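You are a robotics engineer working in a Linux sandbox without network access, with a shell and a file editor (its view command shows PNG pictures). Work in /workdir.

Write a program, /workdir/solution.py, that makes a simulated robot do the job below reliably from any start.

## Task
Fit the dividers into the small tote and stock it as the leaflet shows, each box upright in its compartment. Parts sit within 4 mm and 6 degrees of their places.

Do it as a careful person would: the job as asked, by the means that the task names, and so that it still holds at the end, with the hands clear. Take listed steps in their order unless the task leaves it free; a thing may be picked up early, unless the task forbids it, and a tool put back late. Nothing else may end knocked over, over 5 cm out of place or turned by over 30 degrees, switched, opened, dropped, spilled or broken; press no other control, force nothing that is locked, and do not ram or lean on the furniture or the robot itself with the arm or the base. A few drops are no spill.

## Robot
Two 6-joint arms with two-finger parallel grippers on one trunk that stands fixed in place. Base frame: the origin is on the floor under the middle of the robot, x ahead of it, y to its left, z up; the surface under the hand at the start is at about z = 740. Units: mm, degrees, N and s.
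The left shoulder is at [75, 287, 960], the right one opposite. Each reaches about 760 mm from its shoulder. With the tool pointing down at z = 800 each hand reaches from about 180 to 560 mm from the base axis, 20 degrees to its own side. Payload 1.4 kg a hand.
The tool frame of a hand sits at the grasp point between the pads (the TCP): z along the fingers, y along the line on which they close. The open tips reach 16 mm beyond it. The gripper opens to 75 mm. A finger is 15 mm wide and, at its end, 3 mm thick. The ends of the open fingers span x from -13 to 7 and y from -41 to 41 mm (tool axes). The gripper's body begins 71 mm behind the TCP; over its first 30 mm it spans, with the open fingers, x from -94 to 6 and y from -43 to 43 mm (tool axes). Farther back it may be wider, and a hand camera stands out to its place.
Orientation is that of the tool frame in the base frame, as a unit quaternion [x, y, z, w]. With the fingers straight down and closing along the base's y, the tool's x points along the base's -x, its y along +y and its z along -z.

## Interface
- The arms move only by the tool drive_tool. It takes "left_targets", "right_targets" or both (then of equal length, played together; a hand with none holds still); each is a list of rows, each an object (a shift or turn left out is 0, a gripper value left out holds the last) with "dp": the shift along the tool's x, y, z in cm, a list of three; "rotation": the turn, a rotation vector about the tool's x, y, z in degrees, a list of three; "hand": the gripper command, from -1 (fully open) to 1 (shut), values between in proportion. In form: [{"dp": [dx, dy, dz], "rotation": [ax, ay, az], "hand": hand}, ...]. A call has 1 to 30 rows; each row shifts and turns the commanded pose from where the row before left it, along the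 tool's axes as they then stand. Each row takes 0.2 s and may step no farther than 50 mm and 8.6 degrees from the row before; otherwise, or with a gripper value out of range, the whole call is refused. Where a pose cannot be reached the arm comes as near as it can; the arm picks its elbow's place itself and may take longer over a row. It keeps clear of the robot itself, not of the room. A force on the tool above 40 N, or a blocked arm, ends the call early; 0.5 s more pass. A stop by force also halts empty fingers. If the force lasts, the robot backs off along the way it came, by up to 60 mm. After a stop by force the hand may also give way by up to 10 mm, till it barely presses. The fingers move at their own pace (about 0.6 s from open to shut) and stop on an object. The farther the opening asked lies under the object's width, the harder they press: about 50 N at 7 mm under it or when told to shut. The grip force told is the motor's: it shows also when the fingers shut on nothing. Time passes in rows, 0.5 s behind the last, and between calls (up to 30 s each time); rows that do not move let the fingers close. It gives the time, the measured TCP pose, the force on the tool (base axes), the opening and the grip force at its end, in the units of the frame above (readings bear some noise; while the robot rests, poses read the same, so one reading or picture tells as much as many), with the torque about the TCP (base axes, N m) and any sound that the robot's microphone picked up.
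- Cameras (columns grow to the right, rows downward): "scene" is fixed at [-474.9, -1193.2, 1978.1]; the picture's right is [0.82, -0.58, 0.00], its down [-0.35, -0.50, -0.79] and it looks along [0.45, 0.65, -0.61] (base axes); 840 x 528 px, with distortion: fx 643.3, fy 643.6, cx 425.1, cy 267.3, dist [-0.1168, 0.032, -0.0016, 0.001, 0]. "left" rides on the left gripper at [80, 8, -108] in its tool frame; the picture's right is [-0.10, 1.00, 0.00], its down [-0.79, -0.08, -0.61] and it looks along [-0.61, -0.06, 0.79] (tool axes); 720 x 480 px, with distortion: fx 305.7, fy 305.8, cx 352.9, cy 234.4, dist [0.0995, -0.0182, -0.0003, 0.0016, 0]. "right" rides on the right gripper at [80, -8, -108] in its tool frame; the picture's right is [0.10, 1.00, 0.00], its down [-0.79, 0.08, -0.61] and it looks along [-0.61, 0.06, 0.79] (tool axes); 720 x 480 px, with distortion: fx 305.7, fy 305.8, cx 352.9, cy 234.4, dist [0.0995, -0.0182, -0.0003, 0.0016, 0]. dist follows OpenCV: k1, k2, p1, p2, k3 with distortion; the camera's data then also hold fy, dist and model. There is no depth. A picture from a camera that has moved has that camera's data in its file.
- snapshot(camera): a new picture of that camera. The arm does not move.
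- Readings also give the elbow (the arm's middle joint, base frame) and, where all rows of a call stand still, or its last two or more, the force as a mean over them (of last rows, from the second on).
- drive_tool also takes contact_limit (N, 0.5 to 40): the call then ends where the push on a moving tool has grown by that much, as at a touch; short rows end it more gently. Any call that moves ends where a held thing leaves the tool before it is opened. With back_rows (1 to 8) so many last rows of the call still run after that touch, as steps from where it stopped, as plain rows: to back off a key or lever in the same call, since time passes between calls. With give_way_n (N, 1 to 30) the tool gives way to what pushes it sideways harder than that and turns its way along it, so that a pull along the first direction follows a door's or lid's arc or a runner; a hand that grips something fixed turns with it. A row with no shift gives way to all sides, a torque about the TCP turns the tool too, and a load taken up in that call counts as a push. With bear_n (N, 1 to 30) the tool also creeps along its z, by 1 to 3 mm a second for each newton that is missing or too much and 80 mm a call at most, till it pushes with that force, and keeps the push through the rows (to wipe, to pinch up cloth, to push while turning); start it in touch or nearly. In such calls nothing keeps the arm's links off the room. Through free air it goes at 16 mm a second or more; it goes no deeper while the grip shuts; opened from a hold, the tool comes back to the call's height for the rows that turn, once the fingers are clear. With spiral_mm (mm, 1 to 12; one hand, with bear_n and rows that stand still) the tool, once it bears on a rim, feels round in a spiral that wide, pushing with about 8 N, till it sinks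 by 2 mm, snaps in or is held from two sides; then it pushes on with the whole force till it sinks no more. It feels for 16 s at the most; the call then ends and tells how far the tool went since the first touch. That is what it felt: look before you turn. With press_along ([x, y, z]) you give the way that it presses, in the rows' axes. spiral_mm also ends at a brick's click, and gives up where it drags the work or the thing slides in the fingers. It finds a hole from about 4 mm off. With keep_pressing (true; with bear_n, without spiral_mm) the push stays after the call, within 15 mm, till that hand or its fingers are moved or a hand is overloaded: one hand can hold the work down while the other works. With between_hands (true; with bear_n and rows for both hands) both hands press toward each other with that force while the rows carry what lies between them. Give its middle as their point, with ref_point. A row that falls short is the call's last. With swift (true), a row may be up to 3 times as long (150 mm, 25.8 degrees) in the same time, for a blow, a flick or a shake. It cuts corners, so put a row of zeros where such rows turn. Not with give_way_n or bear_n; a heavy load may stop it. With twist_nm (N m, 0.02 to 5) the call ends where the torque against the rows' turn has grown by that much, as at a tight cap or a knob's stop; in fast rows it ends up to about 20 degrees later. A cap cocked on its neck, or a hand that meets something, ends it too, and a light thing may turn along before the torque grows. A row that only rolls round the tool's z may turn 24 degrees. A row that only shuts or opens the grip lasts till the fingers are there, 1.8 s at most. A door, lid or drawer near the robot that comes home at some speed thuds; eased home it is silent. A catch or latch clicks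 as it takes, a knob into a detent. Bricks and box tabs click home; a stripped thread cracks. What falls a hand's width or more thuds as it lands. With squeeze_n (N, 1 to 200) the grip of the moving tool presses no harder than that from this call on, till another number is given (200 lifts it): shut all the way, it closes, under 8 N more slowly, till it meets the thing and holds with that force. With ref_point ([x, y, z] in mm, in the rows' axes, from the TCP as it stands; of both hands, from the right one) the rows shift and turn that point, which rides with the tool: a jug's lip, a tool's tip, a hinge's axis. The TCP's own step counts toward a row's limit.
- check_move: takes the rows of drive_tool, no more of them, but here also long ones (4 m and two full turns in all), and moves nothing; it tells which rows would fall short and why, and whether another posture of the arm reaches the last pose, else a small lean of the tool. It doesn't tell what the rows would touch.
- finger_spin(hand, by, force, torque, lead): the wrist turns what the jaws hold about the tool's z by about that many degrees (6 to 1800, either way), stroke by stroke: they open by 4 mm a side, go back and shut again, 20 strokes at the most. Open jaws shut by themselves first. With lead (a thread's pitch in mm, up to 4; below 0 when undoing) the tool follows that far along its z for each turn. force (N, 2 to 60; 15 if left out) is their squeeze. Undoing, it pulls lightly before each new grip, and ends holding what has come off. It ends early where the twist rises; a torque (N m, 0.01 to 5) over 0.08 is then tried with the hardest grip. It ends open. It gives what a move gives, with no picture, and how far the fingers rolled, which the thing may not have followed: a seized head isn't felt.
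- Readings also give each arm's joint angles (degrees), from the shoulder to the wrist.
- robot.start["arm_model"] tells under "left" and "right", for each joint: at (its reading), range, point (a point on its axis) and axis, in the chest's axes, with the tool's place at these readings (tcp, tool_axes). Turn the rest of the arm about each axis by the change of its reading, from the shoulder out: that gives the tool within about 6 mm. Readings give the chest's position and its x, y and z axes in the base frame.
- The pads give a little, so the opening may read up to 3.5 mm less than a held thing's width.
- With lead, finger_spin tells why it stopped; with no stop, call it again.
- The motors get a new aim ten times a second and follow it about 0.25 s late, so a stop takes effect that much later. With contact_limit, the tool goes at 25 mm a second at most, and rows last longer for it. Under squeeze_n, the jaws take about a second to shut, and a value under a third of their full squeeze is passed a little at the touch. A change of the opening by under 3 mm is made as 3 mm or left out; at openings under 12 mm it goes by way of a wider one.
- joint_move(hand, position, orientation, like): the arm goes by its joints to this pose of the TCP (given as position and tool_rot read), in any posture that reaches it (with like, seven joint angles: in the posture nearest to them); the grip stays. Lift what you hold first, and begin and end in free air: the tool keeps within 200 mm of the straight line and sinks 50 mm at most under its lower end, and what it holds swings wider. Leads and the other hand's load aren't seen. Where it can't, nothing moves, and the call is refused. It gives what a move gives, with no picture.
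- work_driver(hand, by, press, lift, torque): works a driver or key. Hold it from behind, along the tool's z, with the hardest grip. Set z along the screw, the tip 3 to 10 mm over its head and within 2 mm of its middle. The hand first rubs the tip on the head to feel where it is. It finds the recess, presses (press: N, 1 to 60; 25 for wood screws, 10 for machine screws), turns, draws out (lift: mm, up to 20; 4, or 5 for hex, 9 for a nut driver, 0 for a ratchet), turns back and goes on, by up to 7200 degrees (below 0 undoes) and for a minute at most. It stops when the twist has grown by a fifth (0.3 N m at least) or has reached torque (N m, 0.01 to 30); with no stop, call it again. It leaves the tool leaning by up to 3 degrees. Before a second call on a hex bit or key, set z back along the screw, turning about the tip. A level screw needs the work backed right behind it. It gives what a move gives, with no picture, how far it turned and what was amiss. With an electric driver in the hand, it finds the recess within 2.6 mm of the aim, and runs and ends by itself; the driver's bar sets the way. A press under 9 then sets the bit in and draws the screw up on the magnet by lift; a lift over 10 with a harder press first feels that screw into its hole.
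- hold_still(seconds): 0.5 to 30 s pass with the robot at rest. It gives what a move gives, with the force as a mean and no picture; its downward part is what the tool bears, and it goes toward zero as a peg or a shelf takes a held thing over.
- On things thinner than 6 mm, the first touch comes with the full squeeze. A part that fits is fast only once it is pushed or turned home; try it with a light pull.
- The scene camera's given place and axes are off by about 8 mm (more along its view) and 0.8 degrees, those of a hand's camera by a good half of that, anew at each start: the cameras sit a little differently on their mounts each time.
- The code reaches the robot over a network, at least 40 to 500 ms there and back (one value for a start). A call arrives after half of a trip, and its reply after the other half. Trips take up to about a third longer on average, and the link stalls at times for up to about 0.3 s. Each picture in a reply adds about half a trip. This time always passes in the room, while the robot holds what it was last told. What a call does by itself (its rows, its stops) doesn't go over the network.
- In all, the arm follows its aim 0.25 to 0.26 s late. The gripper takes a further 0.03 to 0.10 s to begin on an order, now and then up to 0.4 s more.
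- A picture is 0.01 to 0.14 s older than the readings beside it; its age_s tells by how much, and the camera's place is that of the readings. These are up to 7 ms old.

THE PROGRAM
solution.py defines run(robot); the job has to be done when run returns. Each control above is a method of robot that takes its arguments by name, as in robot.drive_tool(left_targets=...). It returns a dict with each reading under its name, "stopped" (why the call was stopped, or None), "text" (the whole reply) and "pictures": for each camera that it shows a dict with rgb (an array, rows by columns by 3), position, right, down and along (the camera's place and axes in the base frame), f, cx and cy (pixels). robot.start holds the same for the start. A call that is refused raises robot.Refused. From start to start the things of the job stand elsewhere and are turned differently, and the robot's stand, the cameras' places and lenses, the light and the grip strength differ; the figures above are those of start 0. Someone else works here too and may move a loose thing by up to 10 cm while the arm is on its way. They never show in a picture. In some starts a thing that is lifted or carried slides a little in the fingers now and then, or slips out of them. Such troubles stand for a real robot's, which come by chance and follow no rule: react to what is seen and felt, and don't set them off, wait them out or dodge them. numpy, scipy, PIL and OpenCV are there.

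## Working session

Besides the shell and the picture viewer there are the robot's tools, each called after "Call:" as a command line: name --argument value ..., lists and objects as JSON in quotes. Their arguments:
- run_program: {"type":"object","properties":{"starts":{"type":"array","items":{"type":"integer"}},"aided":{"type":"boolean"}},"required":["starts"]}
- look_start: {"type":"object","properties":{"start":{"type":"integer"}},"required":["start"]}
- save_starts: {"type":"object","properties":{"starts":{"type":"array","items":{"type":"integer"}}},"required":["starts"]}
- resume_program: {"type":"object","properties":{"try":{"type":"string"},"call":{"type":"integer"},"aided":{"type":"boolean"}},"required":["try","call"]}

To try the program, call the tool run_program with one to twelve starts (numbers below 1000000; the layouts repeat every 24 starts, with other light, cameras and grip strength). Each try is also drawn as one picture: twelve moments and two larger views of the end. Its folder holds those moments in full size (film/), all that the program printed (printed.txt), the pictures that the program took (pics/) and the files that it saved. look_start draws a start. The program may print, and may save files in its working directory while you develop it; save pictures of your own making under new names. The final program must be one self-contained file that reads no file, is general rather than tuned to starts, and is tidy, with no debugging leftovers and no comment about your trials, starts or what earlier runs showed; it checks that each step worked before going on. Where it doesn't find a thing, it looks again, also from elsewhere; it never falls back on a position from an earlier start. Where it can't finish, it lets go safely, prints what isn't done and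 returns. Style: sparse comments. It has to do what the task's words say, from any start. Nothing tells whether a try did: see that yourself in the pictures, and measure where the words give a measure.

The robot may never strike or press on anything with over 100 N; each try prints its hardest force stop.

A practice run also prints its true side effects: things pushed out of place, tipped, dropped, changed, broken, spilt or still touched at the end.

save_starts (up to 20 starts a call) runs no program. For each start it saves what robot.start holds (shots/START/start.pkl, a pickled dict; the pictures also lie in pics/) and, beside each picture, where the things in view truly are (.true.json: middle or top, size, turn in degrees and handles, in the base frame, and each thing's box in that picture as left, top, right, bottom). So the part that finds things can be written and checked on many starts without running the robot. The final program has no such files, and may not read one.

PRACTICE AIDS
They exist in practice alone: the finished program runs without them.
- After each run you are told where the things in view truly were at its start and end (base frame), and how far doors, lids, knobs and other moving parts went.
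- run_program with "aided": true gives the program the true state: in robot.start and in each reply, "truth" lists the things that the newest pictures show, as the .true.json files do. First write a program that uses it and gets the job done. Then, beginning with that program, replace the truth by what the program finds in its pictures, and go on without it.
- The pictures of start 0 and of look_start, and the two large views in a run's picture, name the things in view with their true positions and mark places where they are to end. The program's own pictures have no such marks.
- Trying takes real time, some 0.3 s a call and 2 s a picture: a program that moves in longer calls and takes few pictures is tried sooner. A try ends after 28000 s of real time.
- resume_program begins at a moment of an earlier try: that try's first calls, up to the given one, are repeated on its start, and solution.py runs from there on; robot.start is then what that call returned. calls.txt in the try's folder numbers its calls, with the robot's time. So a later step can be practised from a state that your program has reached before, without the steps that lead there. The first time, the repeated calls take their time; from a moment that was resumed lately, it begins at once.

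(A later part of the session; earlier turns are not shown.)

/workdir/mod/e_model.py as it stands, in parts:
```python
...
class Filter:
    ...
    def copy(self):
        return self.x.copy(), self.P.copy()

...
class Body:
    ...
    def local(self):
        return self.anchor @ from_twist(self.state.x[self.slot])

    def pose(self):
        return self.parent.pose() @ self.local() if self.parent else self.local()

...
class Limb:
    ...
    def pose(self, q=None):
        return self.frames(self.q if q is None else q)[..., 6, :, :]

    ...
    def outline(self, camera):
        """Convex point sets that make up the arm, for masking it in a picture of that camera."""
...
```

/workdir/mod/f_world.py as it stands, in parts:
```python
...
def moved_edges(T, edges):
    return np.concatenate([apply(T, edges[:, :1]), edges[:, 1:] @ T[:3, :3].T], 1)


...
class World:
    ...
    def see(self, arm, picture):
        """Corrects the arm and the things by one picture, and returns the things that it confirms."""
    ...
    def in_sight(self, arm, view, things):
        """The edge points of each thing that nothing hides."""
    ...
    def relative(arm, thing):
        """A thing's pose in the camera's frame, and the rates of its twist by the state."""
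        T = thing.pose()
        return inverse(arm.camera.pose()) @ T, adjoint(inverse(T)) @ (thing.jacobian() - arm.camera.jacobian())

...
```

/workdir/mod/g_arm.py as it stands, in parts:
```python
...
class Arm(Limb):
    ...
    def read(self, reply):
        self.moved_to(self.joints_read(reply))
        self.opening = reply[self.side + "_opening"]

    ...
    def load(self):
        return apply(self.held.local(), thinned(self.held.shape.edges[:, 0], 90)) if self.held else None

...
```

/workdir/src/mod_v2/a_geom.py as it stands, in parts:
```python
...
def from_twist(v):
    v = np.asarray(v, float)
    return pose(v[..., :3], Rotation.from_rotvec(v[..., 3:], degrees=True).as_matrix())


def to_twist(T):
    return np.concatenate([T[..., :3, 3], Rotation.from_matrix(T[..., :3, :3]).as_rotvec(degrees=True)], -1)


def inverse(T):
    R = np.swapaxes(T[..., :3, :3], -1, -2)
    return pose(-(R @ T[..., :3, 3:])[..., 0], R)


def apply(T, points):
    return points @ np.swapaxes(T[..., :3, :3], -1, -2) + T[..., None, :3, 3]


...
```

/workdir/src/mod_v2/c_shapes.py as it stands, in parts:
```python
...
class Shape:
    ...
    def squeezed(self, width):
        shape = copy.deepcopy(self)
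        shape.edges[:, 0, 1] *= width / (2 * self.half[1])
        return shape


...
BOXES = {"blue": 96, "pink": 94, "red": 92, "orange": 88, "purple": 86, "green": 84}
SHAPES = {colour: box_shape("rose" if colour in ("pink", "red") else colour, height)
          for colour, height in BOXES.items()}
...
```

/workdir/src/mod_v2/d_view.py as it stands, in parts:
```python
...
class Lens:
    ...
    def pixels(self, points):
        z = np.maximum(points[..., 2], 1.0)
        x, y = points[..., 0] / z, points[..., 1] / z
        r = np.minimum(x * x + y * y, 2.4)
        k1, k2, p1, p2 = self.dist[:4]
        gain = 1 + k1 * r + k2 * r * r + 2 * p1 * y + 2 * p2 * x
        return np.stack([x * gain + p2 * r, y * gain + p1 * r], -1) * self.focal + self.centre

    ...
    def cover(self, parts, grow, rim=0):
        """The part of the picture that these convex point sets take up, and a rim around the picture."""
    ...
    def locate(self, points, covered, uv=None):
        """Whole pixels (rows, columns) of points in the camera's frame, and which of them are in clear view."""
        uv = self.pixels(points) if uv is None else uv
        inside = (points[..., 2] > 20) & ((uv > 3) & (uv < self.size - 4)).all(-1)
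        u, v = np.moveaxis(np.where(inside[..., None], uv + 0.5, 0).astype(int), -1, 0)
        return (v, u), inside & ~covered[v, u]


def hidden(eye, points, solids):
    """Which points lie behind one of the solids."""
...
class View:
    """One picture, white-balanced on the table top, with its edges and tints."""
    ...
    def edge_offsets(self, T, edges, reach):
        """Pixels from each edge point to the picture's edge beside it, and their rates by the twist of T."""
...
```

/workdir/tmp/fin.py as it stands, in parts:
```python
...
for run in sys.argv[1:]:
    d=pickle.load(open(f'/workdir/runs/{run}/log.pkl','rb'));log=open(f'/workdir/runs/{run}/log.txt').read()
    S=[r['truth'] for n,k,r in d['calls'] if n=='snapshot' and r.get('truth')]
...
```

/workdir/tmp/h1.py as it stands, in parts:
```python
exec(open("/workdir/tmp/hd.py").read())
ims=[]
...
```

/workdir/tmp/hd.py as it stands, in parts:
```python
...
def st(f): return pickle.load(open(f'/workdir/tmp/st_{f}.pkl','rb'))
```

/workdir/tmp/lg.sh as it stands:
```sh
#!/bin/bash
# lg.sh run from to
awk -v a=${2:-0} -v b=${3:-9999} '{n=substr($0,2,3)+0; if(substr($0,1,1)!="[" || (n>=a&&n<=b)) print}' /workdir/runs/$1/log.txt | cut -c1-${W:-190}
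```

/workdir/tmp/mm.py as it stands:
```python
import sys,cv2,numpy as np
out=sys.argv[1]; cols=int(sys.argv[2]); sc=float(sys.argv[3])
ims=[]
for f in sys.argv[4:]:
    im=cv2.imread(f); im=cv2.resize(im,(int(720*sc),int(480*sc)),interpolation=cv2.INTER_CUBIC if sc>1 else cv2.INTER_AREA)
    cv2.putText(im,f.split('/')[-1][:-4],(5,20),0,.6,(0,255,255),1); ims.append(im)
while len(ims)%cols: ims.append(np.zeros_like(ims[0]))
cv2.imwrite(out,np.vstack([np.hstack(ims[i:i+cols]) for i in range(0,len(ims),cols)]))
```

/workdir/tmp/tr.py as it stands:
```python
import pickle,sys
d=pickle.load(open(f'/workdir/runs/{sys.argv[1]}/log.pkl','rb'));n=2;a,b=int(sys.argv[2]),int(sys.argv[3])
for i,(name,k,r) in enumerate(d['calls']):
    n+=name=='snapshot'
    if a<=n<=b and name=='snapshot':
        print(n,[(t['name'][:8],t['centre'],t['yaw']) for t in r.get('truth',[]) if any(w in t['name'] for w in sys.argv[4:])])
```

```bash
cd /workdir && cat tmp/replay.py tmp/t7.py tmp/hd.py; python tmp/fin.py 014_start22 014_start5; W=200 tmp/lg.sh 014_start22 280 300 | grep -v review
```

```text
"""replay.py run n1 n2 ... : replays a run with its own code, dumps the job before these pictures"""
import sys,os,pickle,types,glob
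import numpy as np,cv2
def load(path=None):
    src=open(path).read() if path else ''.join(open(f).read() for f in sorted(glob.glob('/workdir/mod/[a-y]_*.py')))
    src=src.split('# ---------------------------------------------------------------- development only')[0]
    m=types.ModuleType('sol');sys.modules['sol']=m;m.note=lambda *a:None
    exec(compile(src,'sol','exec'),m.__dict__);return m
class Done(BaseException): pass
class Fake:
    class Refused(Exception): pass
    def __init__(s,d): s.start=d['start'];s.calls=d['calls'];s.k=0
    def __getstate__(s): return {}
    def __getattr__(s,name):
        if name.startswith('__'): raise AttributeError(name)
        def call(**k):
            if s.k>=len(s.calls): raise Done()
            n,kw,r=s.calls[s.k];s.k+=1
            if n!=name or (n=='snapshot' and kw!=k): print('diverged at call',s.k,n,name);raise Done()
            return r
        return call
if __name__=='__main__':
    run=sys.argv[1];want=set(map(int,sys.argv[2:]))
    m=load(f'/workdir/runs/{run}/solution.py');d=pickle.load(open(f'/workdir/runs/{run}/log.pkl','rb'))
    cv2.setNumThreads(1)
    job=m.Job(Fake(d));see=m.World.see;n=[0]
    def hooked(self,arm,picture):
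        n[0]+=1
        if n[0] in want:
            self.view=None;pickle.dump((job,arm,picture),open(f'/workdir/tmp/st_{run}_{n[0]}.pkl','wb'))
            if n[0]==max(want): raise Done()
        return see(self,arm,picture)
    m.World.see=hooked
    try: job.do()
    except Done: print('done at',n[0])
import sys;sys.path.insert(0,'/workdir/tmp')
import replay,pickle,numpy as np,cv2
np.set_printoptions(precision=2,suppress=True,linewidth=220)
run=sys.argv[1];want=set(eval(sys.argv[2]))
m=replay.load(f'/workdir/runs/{run}/solution.py');d=pickle.load(open(f'/workdir/runs/{run}/log.pkl','rb'))
cv2.setNumThreads(1)
job=m.Job(replay.Fake(d));see=m.World.see;n=[0];L=[]
def hooked(self,arm,picture):
    n[0]+=1
    if n[0] in want:
        self.view=None;pickle.dump((job,arm,picture),open(f'/workdir/tmp/st_{run}_{n[0]}.pkl','wb'))
    if n[0]>=max(want): raise replay.Done()
    return see(self,arm,picture)
m.World.see=hooked
learn=m.Arm.learn
def l2(self,q):
    L.append((n[0],self.side,q.copy(),self.q.copy(),self.bias.copy(),self.held.kind if self.held else None,m.gravity_torques(self.sign,q)));learn(self,q)
m.Arm.learn=l2
try: job.do()
except replay.Done: print('done at',n[0])
pickle.dump(L,open(f'/workdir/tmp/L_{run}.pkl','wb'))
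import sys,time,glob;sys.path.insert(0,'/workdir/tmp')
import replay,pickle
from replay import Fake
m=replay.load();globals().update({k:v for k,v in m.__dict__.items() if not k.startswith('__')})
np.set_printoptions(precision=2,suppress=True,linewidth=220)
def st(f): return pickle.load(open(f'/workdir/tmp/st_{f}.pkl','rb'))
014_start22 RETRY3 MISHAP1 CORRECT4 forget0 REFUSED0 SOUND0 
   lo -1,-1(0.6,0.0) lo -0,-1(0.3,-0.1) sh 0,-1(0.4,-1.1) sh 0,-1(0.6,-0.9) sh -1,-0(-0.1,-0.1) bl -3,-1(-0.8,-0.6) bl -1,2(1.0,2.0) pi -4,1(-2.1,0.6) re -3,0(-2.1,0.2) or -2,-0(-0.6,0.4) pu -1,-0(-0.2,0.4) re 2,-1(2.2,-0.7) or -2,-1(-0.2,-0.4) pu -1,-1(-0.1,-1.7) gr -1,0(-0.4,1.0) gr ?(-0.2,0.1)
014_start5 RETRY0 MISHAP2 CORRECT3 forget0 REFUSED0 SOUND0 
   lo 0,-0(0.4,-1.0) lo -0,-1(0.4,-1.0) sh 1,0(0.9,1.0) sh 0,0(0.5,0.0) sh 0,-1(0.9,-0.2) bl -2,-2(-0.6,-1.5) bl -1,-1(0.0,-0.8) pi -1,-0(-0.0,-1.2) re -1,-0(-0.5,-0.4) or -2,-1(-1.0,-0.1) pu -0,0(0.3,0.4) re -1,0(0.1,-0.4) or -1,-1(0.2,-1.0) pu -1,1(-0.2,1.5) gr -3,-0(-2.3,-0.2) gr ?(-0.3,0.3)
[280]   see r 0.7 pur0.97 gre0.70 sho1.00 pur*0.85 ora0.79 red0.81 red0.80 sho0.87 sho1.00 gre0.69 tot0.96
[280] steer 0.88 [ 1.18 -1.02 -0.06  0.05 -0.06  0.  ]
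[280] down [-0.38 -0.73  1.32  0.21 -0.17 -0.04]
[281]   see r 0.8 pur0.90 gre0.70 ora0.68 blu0.58 blu0.92 lon0.88 sho0.93 pur0.72 ora0.80 red0.81 red0.77 lon0.59 sho0.89 sho1.00 gre0.81 tot0.95 pin0.80
[281] SET [-4.45 -0.24 -0.3  -0.08 -0.08 -0.4 ]
[282]   see r 1.7 pur0.78 gre0.74 ora0.67 blu0.71 lon0.82 sho0.84 pur0.66 ora0.89 lea1.00 lon0.93 sho0.91 sho0.82 gre0.95 tot0.56
[282] CORRECT purple 6.17 [-4.51 -0.23 -0.26 -0.08 -0.07 -0.41]
[283]   see l 0.8 pur0.90 gre0.71 ora1.00 blu0.81 lon0.76 sho1.00 pur0.73 ora0.80 red0.76 lea1.00 lon0.82 sho0.98 sho0.75 gre0.84 tot0.92 pin0.81
[284]   see l 0.7 pur0.90 gre0.75 ora1.00 lon0.71 pur0.69 ora0.84 red0.76 lea1.00 lon0.67 sho0.97 sho0.82 gre0.77 tot0.89 pin0.69
[285]   see l 0.6 pur0.55 gre0.78 pur0.78 ora0.86 red1.00 red0.85 lea1.00 sho1.00 sho0.75 gre0.79 tot0.93
[285] steer 1.28 [-0.36  2.31  0.9  -0.06  0.07 -0.01]
[286]   see l 0.5 pur0.72 gre0.77 pur0.76 ora0.84 red1.00 red0.85 lea1.00 sho1.00 sho0.81 gre0.82 tot0.88
[286] steer 0.62 [-1.69  1.11 -1.1   0.01 -0.14 -0.08]
[286] grip 47.9
[287]   see l 0.9 pur0.73 gre0.77 ora0.94 sho1.00 pur*0.59 ora0.81 red1.00 red0.83 lea1.00 sho1.00 sho0.88 gre0.79 tot0.95
[287] steer 0.95 [ 1.22 -0.93  1.7  -0.36  0.02  0.25]
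[287] down [ 0.01  0.56  0.46 -0.04 -0.04  0.18]
[288]   see l 0.9 pur0.92 gre0.66 ora0.54 blu0.16 blu0.79 lon0.86 sho1.00 pur0.63 ora0.74 red0.78 lea1.00 lon0.71 sho0.99 sho0.80 gre0.76 tot0.94 pin0.86
[288] SET [-0.11 -1.74 -0.11  0.02  0.06  0.19]
[289]   see r 0.6 pur0.89 gre0.81 ora0.88 blu0.85 blu0.85 lon1.00 pur0.63 ora0.90 red0.93 red0.89 lea1.00 lon1.00 sho0.90 gre0.83 tot1.00 pin0.97
[290]   see l 0.6 pur0.75 ora0.93 blu0.90 blu0.71 lon0.93 sho0.91 pur0.61 ora0.83 red0.90 red0.84 lea1.00 lon0.94 sho1.00 sho0.88 gre0.92 tot0.98 pin0.88
[290] FINAL purple [-0.25 37.47 11.76  0.1  -0.18  0.03]
[290] FINAL green [-66.07 -36.11  10.51   0.15  -0.1    0.59]
[290] FINAL orange [ -0.6  111.77  12.85  -0.07  -0.26  -0.09]
[290] FINAL blue [ 64.87 110.76  16.44   0.09   0.02   0.53]
[290] FINAL blue [66.74 39.07 16.65 -0.17 -0.1  -0.29]
[290] FINAL long [33.37  0.01 -0.97 -0.09 -0.   90.01]
[290] FINAL short [  0.44 -75.36  -0.71  -0.37   0.11  -0.06]
[290] FINAL purple [-65.81  35.44  11.92   0.15   0.08   0.25]
[290] FINAL orange [-65.93 111.04  12.66  -0.24  -0.29  -0.22]
[290] FINAL red [  63.63 -111.22   14.89   -0.08   -0.08    0.05]
[290] FINAL red [   2.23 -112.1    14.84    0.08   -0.19   -0.07]
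[290] FINAL long [-32.5   -0.05  -0.81  -0.1   -0.01  90.03]
[290] FINAL short [ 0.57 -0.9  -0.79 -0.35  0.12 -0.09]
[290] FINAL short [-0.09 74.16 -0.87 -0.    0.12  0.01]
[290] FINAL green [ -65.95 -111.26   10.61    0.17   -0.16    0.05]
[290] FINAL pink [ 63.62 -36.55  15.71   0.16  -0.28   0.1 ]
[290] FINAL tote [431.96  -6.22 774.99   0.01  -0.     0.73]
```

```bash
cd /workdir && for r in 014_start22 014_start5; do grep -E "MOVE|CORRECT|grip|hold|down|SET" runs/$r/log.txt | grep -v RETRY | awk '/MOVE|CORRECT/{printf "\n%s %s %s %s", $1,$2,$3,$4; h=0} /grip/{printf " grip %s",$NF} /hold/{sub(/.*hold /,""); printf " h(%s)", $0} / down/{sub(/.*down/,""); printf " down %s",$0} /SET/{sub(/.*SET/,""); printf " SET %s",$0}' | tr -s ' ' | grep -v "long\|short" | cut -c1-330; done
```

```text
[132] MOVE red right grip 50.8 h(50.8 [ -1.96 -0.11 37.52 -0.12 135.75 -0.03]) h(50.8 [ -2.01 -0.1 37.52 -0.18 135.67 0.04]) down [ 0.26 -0.29 1.38 0.25 -0.23 0.06] SET [-1. -0. -0.51 -0.04 -0.25 0.25]
[144] MOVE blue right grip 50.2 h(50.2 [ -0.07 -0.05 42.58 0.05 142.27 -0.1 ]) h(50.2 [ -0.06 -0.12 42.57 0.04 142.27 -0. ]) down [ 1.88 1.41 1.01 0.29 -0.22 0.01] SET [ 1.36 1.66 -0.43 0.04 -0.04 -0.09]
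[155] MOVE pink right grip 49.8 h(49.8 [ 0.54 0.06 38.35 0.63 150.53 0.39]) h(49.8 [ 0.57 -0.05 38.4 0.92 150.61 0.36]) down [-0.38 -0.08 0.21 0.1 -0.04 -0.05] SET [-1.21 0.42 -0.82 -0.1 -0.25 -0.2 ]
[164] MOVE blue left grip 50.2 h(50.2 [ 0.86 0.12 42.11 0.06 160.15 -0.06]) h(50.2 [ 0.77 0.13 42.1 0.01 160.06 -0.08]) down [-0.35 -0.09 1.03 -0.07 -0.02 0.12] SET [ 0.06 0.02 -0.56 0.08 0.03 0.23]
[173] MOVE orange right grip 51.2 h(51.2 [ -0.2 -0.11 36.06 -0.2 142.67 -0.13]) h(51.2 [ -0.27 -0.16 40.12 -0.07 145.27 -0.13]) h(51.2 [ -0.32 -0.23 40.14 0.21 145.25 -0.18]) h(51.2 [ 0.69 -0.12 40.18 0.2 145.97 -0.31]) down [ 1.55 -0.53 0.68 -0.32 -0.55 0.05] SET [-0.17 -2.72 -0.18 0.02 -0.21 -0.14]
[194] MOVE red left grip 50.5 h(50.5 [ 1.37 0.06 36.91 0.04 135.9 -0.05]) h(50.5 [ 1.36 0.03 36.99 0.13 135.88 -0.1 ]) down [ 1.34 -0.25 0.54 -0.06 -0.25 0.04] SET [ 2.9 -0.6 -0.26 0.01 -0.23 -0.34]
[205] CORRECT blue 1.0 grip 50.2 down [-0.61 -0.61 -0.33 0.11 -0.02 -0.06] SET [-0.66 -0.93 -0.46 0.05 0.05 0.14]
[213] MOVE purple right grip 50.2 h(50.2 [ -0.32 -0.11 35.79 0.06 160.19 -0.05]) h(50.2 [ 0.22 -0.11 39.61 0.15 162.37 -0.1 ]) down [ 0.17 0.82 -0.04 -0.01 -0.18 0.16] SET [ 0.06 0.02 -0.33 -0.07 -0.02 -0.15]
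[223] CORRECT orange 10.68 grip 51.2 down [-0.2 0.72 1.71 -0.01 0.12 -0.01] SET [-0.6 0.63 -0.03 -0.01 -0.07 0.01]
[229] MOVE orange right grip 51.2 h(51.2 [ 0.36 -0.11 38.91 -0.35 142.15 0.05]) h(51.2 [ 0.3 -0.14 38.96 -0.28 142.29 0.03]) down [ 0.51 0.01 1.35 0.11 -0.23 0.05] SET [-0.23 -0.43 -0.07 -0.03 -0.33 -0.1 ]
[242] CORRECT red 6.84
[244] MOVE green right grip 51.8 h(51.8 [ -0.76 -0.25 35.47 0.13 179.99 0.19]) h(51.8 [ -0.81 -0.2 35.59 -0.2 -179.39 -0.19]) down [ 0.91 0.3 0.23 0.11 -0.31 -0.24] SET [-0.25 0.5 -0.18 -0.05 -0.02 -0.14]
[254] MOVE green right grip 51.8 h(51.8 [ -1.43 -0.21 36.03 -0.1 179.87 0.18]) h(51.8 [ -1.5 -0.23 36. -0.08 -179.44 -0.11]) down [ 0.71 0.22 -0.75 0.11 -0.12 0.22] SET [-0.45 1.2 -0.27 -0.07 -0. 0.32]
[263] MOVE purple right grip 49.5 h(48.5 [ -3.18 -0.26 35.94 0.21 171.24 -0.29]) h(48.5 [ -3.44 -0.3 36.24 0.41 171.2 -0.17]) h(48.5 [ -3.55 -0.39 35.87 0.51 170.12 -0.07]) h(48.5 [ -3.66 -0.36 36.02 0.57 170.09 -0.12]) h(48.5 [ -3.68 -0.37 35.21 0.66 168.4 -0.12]) h(48.5 [ -3.88 -0.4 35.44 0.75 168.31 -0.17]) down [-0.38 -0.73 
[282] CORRECT purple 6.17 grip 47.9 down [ 0.01 0.56 0.46 -0.04 -0.04 0.18] SET [-0.11 -1.74 -0.11 0.02 0.06 0.19]

[150] MOVE blue right grip 50.3 h(50.3 [ -7.1 0.27 38.89 0.09 135.88 -0.29]) h(50.3 [ -8.44 0.25 37.73 0.03 133.66 -0.23]) down [ 1.48 1.02 2.29 0.16 -0.39 0.14] SET [ 3.91 0.64 -0.65 -0.1 -0.18 0.6 ]
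[161] CORRECT blue 1.0 grip 50.3 down [-0.42 0.57 0.06 0.07 -0.01 -0.11] SET [-0.57 -0. -0.42 0.09 0.04 -0.03]
[168] MOVE red right grip 50.8 h(50.8 [ -1.08 0.16 39.14 0.07 150.34 0.13]) h(50.8 [ -1.04 0.1 42.9 -0.06 154.59 0.16]) down [-0.41 0.13 0.5 -0.05 0.05 -0.03] SET [-1.17 -0.21 -0.07 -0.04 -0.01 -0.09]
[178] MOVE pink right grip 50.2 h(50.2 [ -2.05 0.02 41.22 0.31 142.93 -0.34]) h(50.2 [ -1.68 0.03 41.24 0.46 143.1 -0.38]) down [-0.53 -0.48 0.25 0.02 0.11 0. ] SET [-0.81 -1. -0.11 -0.08 -0.15 -0.57]
[192] MOVE blue left grip 50.3 h(50.3 [ -0.42 0.21 41.6 -0.13 -170.24 0.1 ]) h(50.3 [ -0.35 0.26 41.38 -0.07 -169.75 0.09]) down [ 0.6 -0.39 1.39 -0.22 0.15 0.08] SET [-1.1 1.19 -0.14 -0.24 0.13 0.08]
[203] MOVE orange left grip 51.1 h(51.1 [ 0.95 -0. 40.8 0. 142.78 0. ]) h(51.1 [ 0.44 0.23 40.61 -0.23 142.64 -0.33]) down [-0.51 0.18 -0.84 -0.09 0. 0.03] SET [-1.51 0.25 -0.24 0.04 -0.2 0.13]
[213] MOVE purple right
[215] MOVE purple right grip 50.3 h(50.3 [ -0.07 0.25 35.45 0.04 143.59 -0.13]) h(50.3 [ -0.62 0.17 35.36 0.1 142.83 -0.08]) down [ 0.34 0.76 1.49 0.07 -0.29 0.03] SET [ 0.21 0.61 -0.32 -0.01 -0.11 -0.25]
[225] MOVE red left grip 50.8 h(50.8 [ 0.11 0.21 39.83 -0.23 143.35 -0.24]) h(50.8 [ -0.29 0.22 39.67 -0.25 142.78 -0.31]) down [-0.06 0.61 1.15 0.11 -0.02 0. ] SET [-0.15 -0.15 -0.07 0.02 -0.15 -0.18]
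[234] MOVE orange right grip 51.1 h(51.1 [ -0.79 0.11 36.06 -0. 142.66 0.15]) h(51.1 [ -1.17 0.05 36.12 0.14 142.69 0.08]) down [-0.13 -0.32 1.4 0.05 -0.07 -0.04] SET [-2.29 0.3 -0.25 -0.09 -0.37 -0.14]
[244] MOVE green right grip 51.9 h(51.9 [ -2.39 0.13 34.41 -0.32 142.86 0.17]) h(51.9 [ -2.22 0.26 34.46 -0.46 143.02 0.15]) down [ 0.62 -0.67 0.58 -0.01 -0.07 -0.24] SET [-1.93 0.15 -0.05 0. -0.12 0.19]
[257] MOVE green right grip 51.9 h(51.9 [ -0.58 0.14 33.65 0.08 -179.99 0.05]) h(51.9 [ -0.47 0.19 33.44 -0.12 -180. 0.06]) down [ 0.32 -0.01 -0.22 -0.05 -0.17 -0.1 ] SET [ 0. 0.26 -0.06 0.02 0.06 -0.16]
[268] CORRECT orange 11.38 grip 51.1 down [ 0.19 -0.31 0.48 -0.09 -0.09 -0.05] SET [-0.16 -0.56 -0.03 -0.01 0.02 -0.13]
[274] MOVE purple right grip 50.3 h(50.3 [ -1.01 0.18 37.04 0.01 160.15 -0.29]) h(50.3 [ -1. 0.21 37. 0.12 160.05 -0.33]) down [ 0.65 0.72 0.36 0.27 -0.23 -0.01] SET [ 0.02 1.39 0.17 0.04 -0.03 -0.06]
```

```bash
cd /workdir && ls tmp/st_*; cat > tmp/t8.py <<'E'
exec(open('/workdir/tmp/hd.py').read())
import re
job,_,_=st(sys.argv[2]);run=sys.argv[1]
d=pickle.load(open(f'/workdir/runs/{run}/log.pkl','rb'))
pics={};n=2
for name,k,r in d['calls']:
    if name=='snapshot': n+=1;pics[n]=(k['camera'],r['pictures'][k['camera']])
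kind=None
for line in open(f'/workdir/runs/{run}/log.txt'):
    m_=re.match(r'\[ *(\d+)\] MOVE (\w+)',line)
    if m_: kind=m_[2]
    m_=re.match(r'\[ *(\d+)\] hold ([\d.]+) \[(.*)\]',line)
    if not m_ or kind not in BOXES: continue
    n=int(m_[1]);op=float(m_[2]);L=inverse(from_twist(np.array(m_[3].split(),float)))
    side,pic=pics[n];arm=[a for a in job.arms if a.side==side][0];arm.opening=op
    cov=arm.lens.cover(arm.outline(arm.camera)[:3],5)
    view=View(pic['rgb'],arm.lens,cov,np.median(arm.table_tints,0))
    T0=inverse(arm.camera.local())@L;T=T0.copy();w=op+.3
    for it in range(8):
        E=SHAPES[kind].squeezed(w).edges
        P=apply(T,E[:,0]);c=arm.lens.locate(P,cov)[1]&~hidden(np.zeros(3),P,[(T,SHAPES[kind].half*[1,w/52,1])])
        E=E[c];o,S=view.edge_offsets(T,E,3)
        A=np.column_stack([S,S[:,1]*E[:,0,1]/w]);W=(abs(o)<50)/(1+o**2)**2
        H=A.T*W@A+np.diag([.01,.01,.01,.01,.01,.01,.01]);x=np.linalg.solve(H,A.T@(W*o))
        T=T@from_twist(x[:6]);w+=x[6]
    print(n,kind,op,round(w-op,2),to_twist(inverse(T0)@T),np.sqrt(np.diag(np.linalg.inv(H)))[[0,2,4,6]]*.3,round(np.mean(abs(o)<.9),2))
E
python tmp/t8.py 014_start22 013_start22_271
```

```text
tmp/st_012_start22_179.pkl
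tmp/st_012_start22_180.pkl
tmp/st_012_start22_181.pkl
tmp/st_012_start22_182.pkl
tmp/st_012_start22_190.pkl
tmp/st_012_start22_191.pkl
tmp/st_012_start22_192.pkl
tmp/st_012_start22_201.pkl
tmp/st_012_start22_202.pkl
tmp/st_012_start22_203.pkl
tmp/st_012_start22_204.pkl
tmp/st_012_start22_205.pkl
tmp/st_012_start5_166.pkl
tmp/st_012_start5_167.pkl
tmp/st_012_start5_168.pkl
tmp/st_012_start5_169.pkl
tmp/st_012_start5_181.pkl
tmp/st_012_start5_182.pkl
tmp/st_012_start5_183.pkl
tmp/st_012_start5_187.pkl
tmp/st_012_start5_192.pkl
tmp/st_012_start5_193.pkl
tmp/st_012_start5_194.pkl
tmp/st_012_start5_196.pkl
tmp/st_012_start5_197.pkl
tmp/st_013_start22_143.pkl
tmp/st_013_start22_158.pkl
tmp/st_013_start22_233.pkl
tmp/st_013_start22_271.pkl
tmp/st_013_start22_272.pkl
tmp/st_013_start22_345.pkl
tmp/st_013_start22_371.pkl
tmp/st_013_start22_372.pkl
tmp/st_013_start22_394.pkl
tmp/st_013_start22_395.pkl
tmp/st_013_start22_396.pkl
tmp/st_013_start22_400.pkl
tmp/st_013_start22_402.pkl
tmp/st_013_start22_403.pkl
tmp/st_013_start22_408.pkl
tmp/st_013_start22_422.pkl
tmp/st_013_start22_428.pkl
tmp/st_013_start22_92.pkl
137 red 50.8 0.25 [ 0.6   0.28 -0.37  0.02 -0.02 -0.1 ] [0.09 0.05 0.08 0.06] 0.93
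138 red 50.8 0.21 [ 0.52  0.19 -0.34  0.01 -0.03 -0.31] [0.09 0.04 0.07 0.06] 0.98
148 blue 50.2 0.47 [ 0.63  0.26 -0.39 -0.01  0.03 -0.19] [0.11 0.06 0.06 0.06] 1.0
149 blue 50.2 0.39 [ 0.53  0.13 -0.38  0.04  0.03 -0.47] [0.11 0.06 0.06 0.06] 1.0
159 pink 49.8 0.28 [ 0.66  0.56 -0.41 -0.   -0.12  1.13] [0.09 0.07 0.06 0.07] 0.94
160 pink 49.8 0.51 [ 0.6   0.16 -0.42 -0.03  0.    0.03] [0.09 0.07 0.06 0.07] 0.95
168 blue 50.2 0.06 [-0.1   0.56 -0.24  0.17 -0.05 -0.56] [0.09 0.09 0.05 0.07] 1.0
169 blue 50.2 0.27 [ 0.08  0.55 -0.45  0.18  0.03 -0.51] [0.09 0.09 0.05 0.07] 0.98
177 orange 51.2 0.05 [ 0.44  0.2  -0.16  0.05 -0.17  0.15] [0.08 0.05 0.06 0.06] 1.0
178 orange 51.2 0.36 [ 0.75  0.21 -0.38 -0.   -0.09  0.12] [0.08 0.06 0.06 0.06] 0.98
188 orange 51.2 0.37 [ 0.7   0.12 -0.35 -0.02 -0.07 -0.11] [0.08 0.06 0.06 0.06] 0.98
189 orange 51.2 0.23 [ 0.58  0.13 -0.24  0.12 -0.17  0.04] [0.09 0.07 0.06 0.06] 0.95
199 red 50.5 0.38 [ 0.57  0.67 -0.34  0.35  0.01 -0.33] [0.13 0.04 0.06 0.06] 1.0
200 red 50.5 1.29 [ 0.31  0.44 -0.25  0.32  0.05  0.28] [0.19 0.05 0.08 0.09] 0.71
217 purple 50.2 0.39 [ 0.8   0.21 -0.58 -0.02 -0.08 -0.  ] [0.09 0.09 0.05 0.07] 0.98
218 purple 50.2 0.45 [ 0.9   0.23 -0.78  0.04 -0.07  0.04] [0.1  0.11 0.05 0.08] 0.86
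233 orange 51.2 0.08 [ 0.7   0.15 -0.22 -0.05 -0.18 -0.13] [0.08 0.05 0.06 0.06] 1.0
234 orange 51.2 0.37 [ 0.88  0.24 -0.34  0.03 -0.07  0.01] [0.08 0.05 0.06 0.06] 0.97
248 green 51.8 0.11 [ 0.34  0.22 -0.55  0.02 -0.12  0.1 ] [0.07 0.13 0.04 0.09] 1.0
249 green 51.8 0.08 [-0.18  0.05 -0.39 -0.02  0.41 -0.17] [0.08 0.14 0.04 0.09] 0.95
258 green 51.8 -0.06 [ 0.3   0.19 -0.29  0.04 -0.11  0.13] [0.07 0.13 0.04 0.09] 1.0
259 green 51.8 1.14 [ 1.07  0.36 -1.45  0.06 -0.15  0.02] [0.07 0.14 0.05 0.09] 0.94
267 purple 48.5 1.81 [ 1.02  0.36 -1.03  0.09  0.02  0.14] [0.09 0.13 0.05 0.09] 0.98
268 purple 48.5 2.02 [ 0.9   0.37 -0.89 -0.09  0.03 -0.05] [0.09 0.12 0.05 0.09] 0.92
271 purple 48.5 2.12 [ 1.03  0.28 -1.02 -0.1   0.07 -0.15] [0.09 0.12 0.05 0.09] 0.85
272 purple 48.5 2.08 [ 0.94  0.34 -0.89 -0.03  0.03 -0.17] [0.09 0.12 0.05 0.09] 0.92
275 purple 48.5 2.23 [ 1.26  0.25 -1.35 -0.23  0.17 -0.21] [0.09 0.12 0.05 0.09] 0.9
276 purple 48.5 2.1 [ 1.16  0.26 -1.16 -0.05  0.11 -0.06] [0.09 0.11 0.05 0.08] 0.93
```

```bash
cd /workdir && rm tmp/st_012* && export OMP_NUM_THREADS=1 && (python tmp/replay.py 014_start22 160 184 186 238 253 269 270 280 281 > tmp/r1.txt 2>&1 &) ; python tmp/replay.py 014_start0 16 17 18 50 51 52 53 2>&1 | tail -3; grep -n "MISHAP\|RETRY\|forget" runs/014_start0/log.txt | head -20; cat tmp/r1.txt
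```

```text
done at 53
53:[ 17]         forget long [204. -39. 776.] 0.33 20 0.1
150:[ 72] MISHAP no way is found to fill the place of a long one
202:[ 92] RETRY right arm: stopped in row 1 (right hand): the held thing left the tool; the commanded pose is now the measured one
203:[ 92] MISHAP right arm: stopped in row 1 (right hand): the held thing left the tool; the commanded pose is now the measured one
223:[101]         forget short [448. 273. 776.] 0.14 19 0.0
261:[124] MISHAP no way is found to fill the place of a long one
308:[154] MISHAP no way is found to fill the place of a long one
356:[184] MISHAP no way is found to fill the place of a long one
396:[214] MISHAP no way is found to fill the place of a long one
```

```bash
cd /workdir && W=170 tmp/lg.sh 014_start0 13 19; W=170 tmp/lg.sh 014_start0 98 103; python tmp/mm.py tmp/a.png 2 1 runs/014_start0/v017.jpg runs/014_start0/v093.jpg runs/014_start0/v094.jpg runs/014_start0/v101.jpg; python tmp/tr.py 014_start0 100 102 short
```

```text
[ 13]   see r 0.3 red1.00 tot0.80 lon0.95 sho0.88 sho0.83 lon0.88
[ 14]   see r 0.3 red0.98 tot0.76 lon0.86 sho0.94 sho0.86 lon0.88
[ 15]   see r 0.4 red0.98 tot0.92 lon0.61 sho0.83 lon0.89
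[ 15]         review long 0.61 0.61 99 0.61 0.61 [-0.  0.  0. -0.  0. -0.] False
[ 15] steer 0.61 [-0.4   1.1  -0.67 -0.13 -0.05 -0.3 ]
[ 15] grip 2.1
[ 15] dragged [ 21.07  15.86   0.     0.     0.   -18.95] [ 21.27  14.03   0.     0.    -0.   -20.24]
[ 16]   see r 0.6 red0.82 tot0.84 lon0.99 lon0.60
[ 16]         review long 0.6 0.6 77 0.6 0.6 [ 0. -0. -0. -0.  0.  0.] False
[ 16] MOVE long right 2.23 [  31.     -0.     24.15 -177.27    0.     31.26] [246.33 -52.18 776.  ] [488.12 -37.96 774.03]
[ 17]   see r 0.7 red0.95 tot0.91 lon1.00 sho0.87 blu0.98
[ 17]         review long 0.33 0.33 88 0.33 0.33 [ 0. -0. -0. -0.  0.  0.] False
[ 17]         forget long [204. -39. 776.] 0.33 20 0.1
[ 18]   see r 0.7 red0.92 tot0.93 lon0.87 sho0.69 blu0.93
[ 19]   see r 0.8 red0.91 tot0.90 lon0.88 sho0.80
[ 19]         review red 0.6 0.0 75 0.91 0.86 [-0.2  0.8  0.   0.   0.  -0.9] True
[ 19] steer 0.18 [-0.43  0.32 -0.27 -0.11 -0.02  0.03]
[ 19] grip 2.2
[ 98]   see r 0.9 ora0.87 pin0.91 tot0.88 lon0.98 sho0.85 sho0.95 sho0.82 red0.85 blu1.00 red0.93 lea1.00 blu0.89
[ 98]         review tote 0.63 0.41 271 0.88 0.78 [-0.1  0.9  0.   0.   0.   0. ] True
[ 98]         review pink 0.67 0.0 36 0.91 0.88 [ 0.3 -5.   0.   0.   0.   0.1] True
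[ 98]         review blue 0.76 0.0 50 1.0 1.0 [ 0.6 -2.1  0.   0.   0.  -0.5] True
[ 99]   see l 0.4 sho0.79 sho0.96 red0.82 blu0.09 lea1.00
[ 99]         review blue 0.09 0.0 58 0.82 0.47 [-3.1  3.5  0.   0.   0.   0.5] False
[100]   see l 1.0 sho0.93 sho0.74 sho0.85 red0.79 lea0.00 blu0.89
[100]         review short 0.61 0.31 96 0.74 0.73 [-4.5  4.2  0.   0.   0.   0.5] True
[100]         review blue 0.61 0.0 46 0.89 0.85 [-0.2  2.1  0.   0.   0.   0.2] True
[101]   see l 0.9 ora0.93 ora0.92 pin0.26 tot0.98 lon0.98 sho0.80 gre0.76 pur0.83 sho0.79 red0.66 lea1.00
[101]         review short 0.14 0.05 126 0.77 0.48 [ 5.5 -4.6  0.   0.   0.  -0.4] False
[101]         forget short [448. 273. 776.] 0.14 19 0.0
[102]   see l 1.1 tot0.95 lon0.96 sho0.73 sho0.64 red0.75 blu0.86 lea1.00
[102]         review short 0.64 0.28 140 0.64 0.28 [-0. -0.  0.  0.  0.  0.] False
[102]         review red 0.75 0.3 55 0.77 0.3 [ 5.3 -1.5  0.   0.   0.   0.3] False
[102]         review blue 0.2 0.13 117 0.86 0.77 [-2.8  1.5  0.   0.   0.  -0.2] True
[103]   see r 0.3 gre0.98 pur0.97 pur0.96 gre0.95
100 [('short di', [358.0, 251.0, 776.0], -82.0), ('short di', [401.0, 257.0, 776.0], -82.0), ('short di', [445.0, 263.0, 776.0], -82.0)]
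101 [('short di', [358.0, 251.0, 776.0], -82.0), ('short di', [401.0, 257.0, 776.0], -82.0), ('short di', [445.0, 263.0, 776.0], -82.0)]
102 [('short di', [358.0, 251.0, 776.0], -82.0), ('short di', [401.0, 257.0, 776.0], -82.0), ('short di', [445.0, 263.0, 776.0], -82.0)]
```

View /workdir/tmp/a.png

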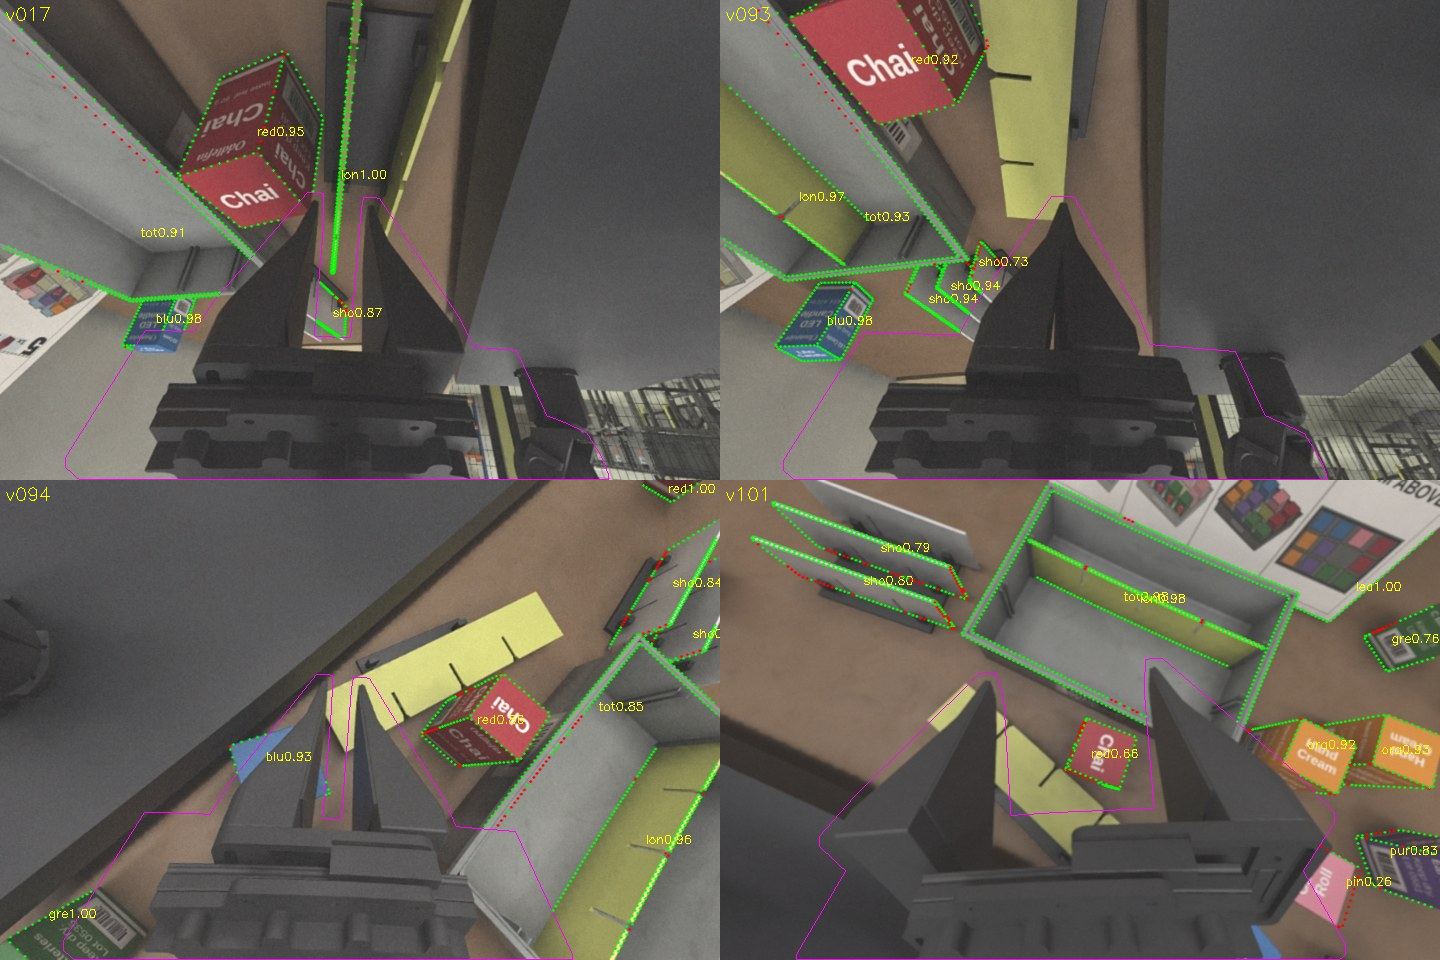

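```bash
cd /workdir && sleep 120; cat tmp/r1.txt; cat > tmp/t9.py <<'E'
exec(open('/workdir/tmp/hd.py').read())
def freefit(arm,view,world,things,T0):
    T=T0.copy();Es=[]
    lead=things[0]
    s=world.in_sight(arm,view,things)
    E=np.concatenate([moved_edges(inverse(lead.pose())@t.pose(),s[t]) for t in things if t in s])
    for it in range(8):
        o,S=view.edge_offsets(T,E,3);W=(abs(o)<50)/(1+o**2)**2
        H=S.T*W@S+.01*np.eye(6);T=T@from_twist(np.linalg.solve(H,S.T@(W*o)))
    return T,np.sqrt(np.diag(np.linalg.inv(H)))*.3,np.mean(abs(o)<.9)
if __name__=='__main__':
  for n in sys.argv[1:]:
    job,arm,pic=st(n);w=job.world;w.see(arm,pic);v=w.view;box=arm.held
    Tt=w.relative(arm,job.tote)[0]
    Tf,sg,ag=freefit(arm,v,w,[job.tote],Tt);print(n,'tote refit',to_twist(inverse(Tt)@Tf),sg,ag)
    Tg,sg,ag=freefit(arm,v,w,[job.tote]+[t for t in w.things if t.parent is job.tote],Tt);print('  all refit',to_twist(inverse(Tt)@Tg),sg,ag)
    if box:
        Tb=w.relative(arm,box)[0];Tc,sg,ag=freefit(arm,v,w,[box],Tb);print('  box refit',to_twist(inverse(Tb)@Tc),sg,ag)
        print('  rel est',to_twist(inverse(Tt)@Tb),'free',to_twist(inverse(Tf)@Tc))
    print('  cam',w.state.x[arm.camera.slot],'fing',w.state.x[arm.fingers.slot], 'cam in tote',inverse(Tt)[:3,3])
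E
python tmp/t9.py 014_start22_{269,270,280,281}; python - <<'E'
import pickle
d=pickle.load(open('/workdir/runs/014_start22/log.pkl','rb'))
for i in (718,720,744): print([t for t in d['calls'][i][2]['truth'] if 'plug' in t['name']][0])
E
```

```text
the red box is not where it was
done at 281
014_start22_269 tote refit [ 0.11 -0.08  0.27 -0.02 -0.03  0.  ] [0.08 0.18 0.05 0.14 0.06 0.05] 0.9060773480662984
  all refit [ 0.02 -0.02  0.   -0.    0.03  0.  ] [0.02 0.01 0.02 0.01 0.02 0.01] 0.8679245283018868
  box refit [-0.12 -0.03  0.17 -0.17 -0.03  0.02] [0.07 0.07 0.1  0.07 0.05 0.17] 0.8793103448275862
  rel est [-65.56  37.52  87.86   0.09  -0.23  -0.  ] free [-65.75  37.54  87.81  -0.07  -0.23   0.01]
  cam [-3.41  1.6  -5.26  0.1   0.01 -0.2 ] fing [ 0.82  0.04  1.2  -0.13  0.12  0.02] cam in tote [-166.6    26.31  221.49]
014_start22_270 tote refit [ 0.4   0.63 -0.02 -0.61 -0.2  -0.23] [0.1  0.26 0.05 0.18 0.08 0.07] 0.8538011695906432
  all refit [ 0.06 -0.05 -0.07 -0.06  0.02 -0.03] [0.02 0.01 0.02 0.01 0.02 0.01] 0.8558421851289834
  box refit [-0.12 -0.08  0.11 -0.31  0.11  0.06] [0.07 0.07 0.1  0.07 0.05 0.17] 0.8448275862068966
  rel est [-67.14  35.6   75.63   0.4    0.35   0.28] free [-67.54  33.81  76.35   0.7    0.65   0.58]
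  cam [-3.4   1.6  -5.26  0.1   0.01 -0.2 ] fing [ 0.82  0.04  1.2  -0.13  0.12  0.02] cam in tote [-168.52   23.06  208.37]
014_start22_280 tote refit [-0.42  3.04 -2.5  -1.54  1.12 -1.02] [0.57 0.68 0.4  0.22 0.45 0.15] 0.9727272727272728
  all refit [-0.   -0.01  0.    0.01 -0.02  0.01] [0.03 0.02 0.02 0.01 0.02 0.01] 0.8595641646489104
  box refit [-0.3  -0.48  0.17 -0.5   0.12 -0.62] [0.19 0.27 0.13 0.29 0.12 0.44] 0.9615384615384616
  rel est [-66.84  36.06  16.82  -0.05  -0.06  -0.01] free [-67.67  30.82  19.03   1.    -1.06   0.38]
  cam [-3.35  1.6  -5.26  0.1  -0.01 -0.18] fing [ 0.81  0.04  1.21 -0.13  0.12  0.04] cam in tote [-173.08   25.75  144.2 ]
014_start22_281 tote refit [ 0.7   1.22 -0.37 -0.5  -0.3  -0.23] [0.12 0.27 0.1  0.14 0.06 0.07] 0.9310344827586207
  all refit [ 0.05  0.01 -0.    0.01 -0.    0.01] [0.02 0.01 0.02 0.01 0.01 0.01] 0.8486612339930152
  cam [-3.35  1.59 -5.26  0.1  -0.01 -0.18] fing [ 0.81  0.04  1.21 -0.13  0.12  0.04] cam in tote [-174.5    24.62  185.65]
{'name': 'ear plug box', 'centre': [372.0, 24.0, 864.0], 'size': [52.0, 52.0, 86.0], 'yaw': -90.0, 'tilt': 1, 'foot_top_z': [821.0, 908.0]}
{'name': 'ear plug box', 'centre': [370.0, 22.0, 852.0], 'size': [52.0, 52.0, 86.0], 'yaw': -89.0, 'tilt': 2, 'foot_top_z': [808.0, 896.0]}
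{'name': 'ear plug box', 'centre': [371.0, 23.0, 793.0], 'size': [52.0, 52.0, 86.0], 'yaw': -90.0, 'tilt': 1, 'foot_top_z': [750.0, 837.0]}
```

```bash
cd /workdir && cat > tmp/t10.py <<'E'
exec(open('/workdir/tmp/hd.py').read())
ims=[]
for n,true in (('014_start22_269',(372,24,864,-1)),('014_start22_280',(371,23,793,-1))):
    job,arm,pic=st(n);w=job.world;w.see(arm,pic);v=w.view;box=arm.held
    Tt=w.relative(arm,job.tote)[0];Tb=w.relative(arm,box)[0]
    rel=inverse(Tt)@Tb
    tr=pose(np.array(true[:3])-[441,-12,775]+[.9,0,0])
    sc=4;im=cv2.resize(np.clip((pic['rgb']/255.)**.7*255,0,255).astype(np.uint8),None,fx=sc,fy=sc,interpolation=cv2.INTER_CUBIC)
    for T,sh,col in ((Tb,box.shape,(0,255,0)),(Tt@tr,box.shape,(255,0,0))):
        for p in v.lens.pixels(apply(T,sh.edges[:,0])): cv2.circle(im,tuple((((p+.5)*sc-.5)*16).round().astype(int)),20,col,-1,cv2.LINE_AA,4)
    ims.append(im[60*sc:330*sc,270*sc:460*sc])
cv2.imwrite('/workdir/tmp/a.png',np.hstack(ims)[...,::-1])
E
python tmp/t10.py
```

```text
(no output)
```

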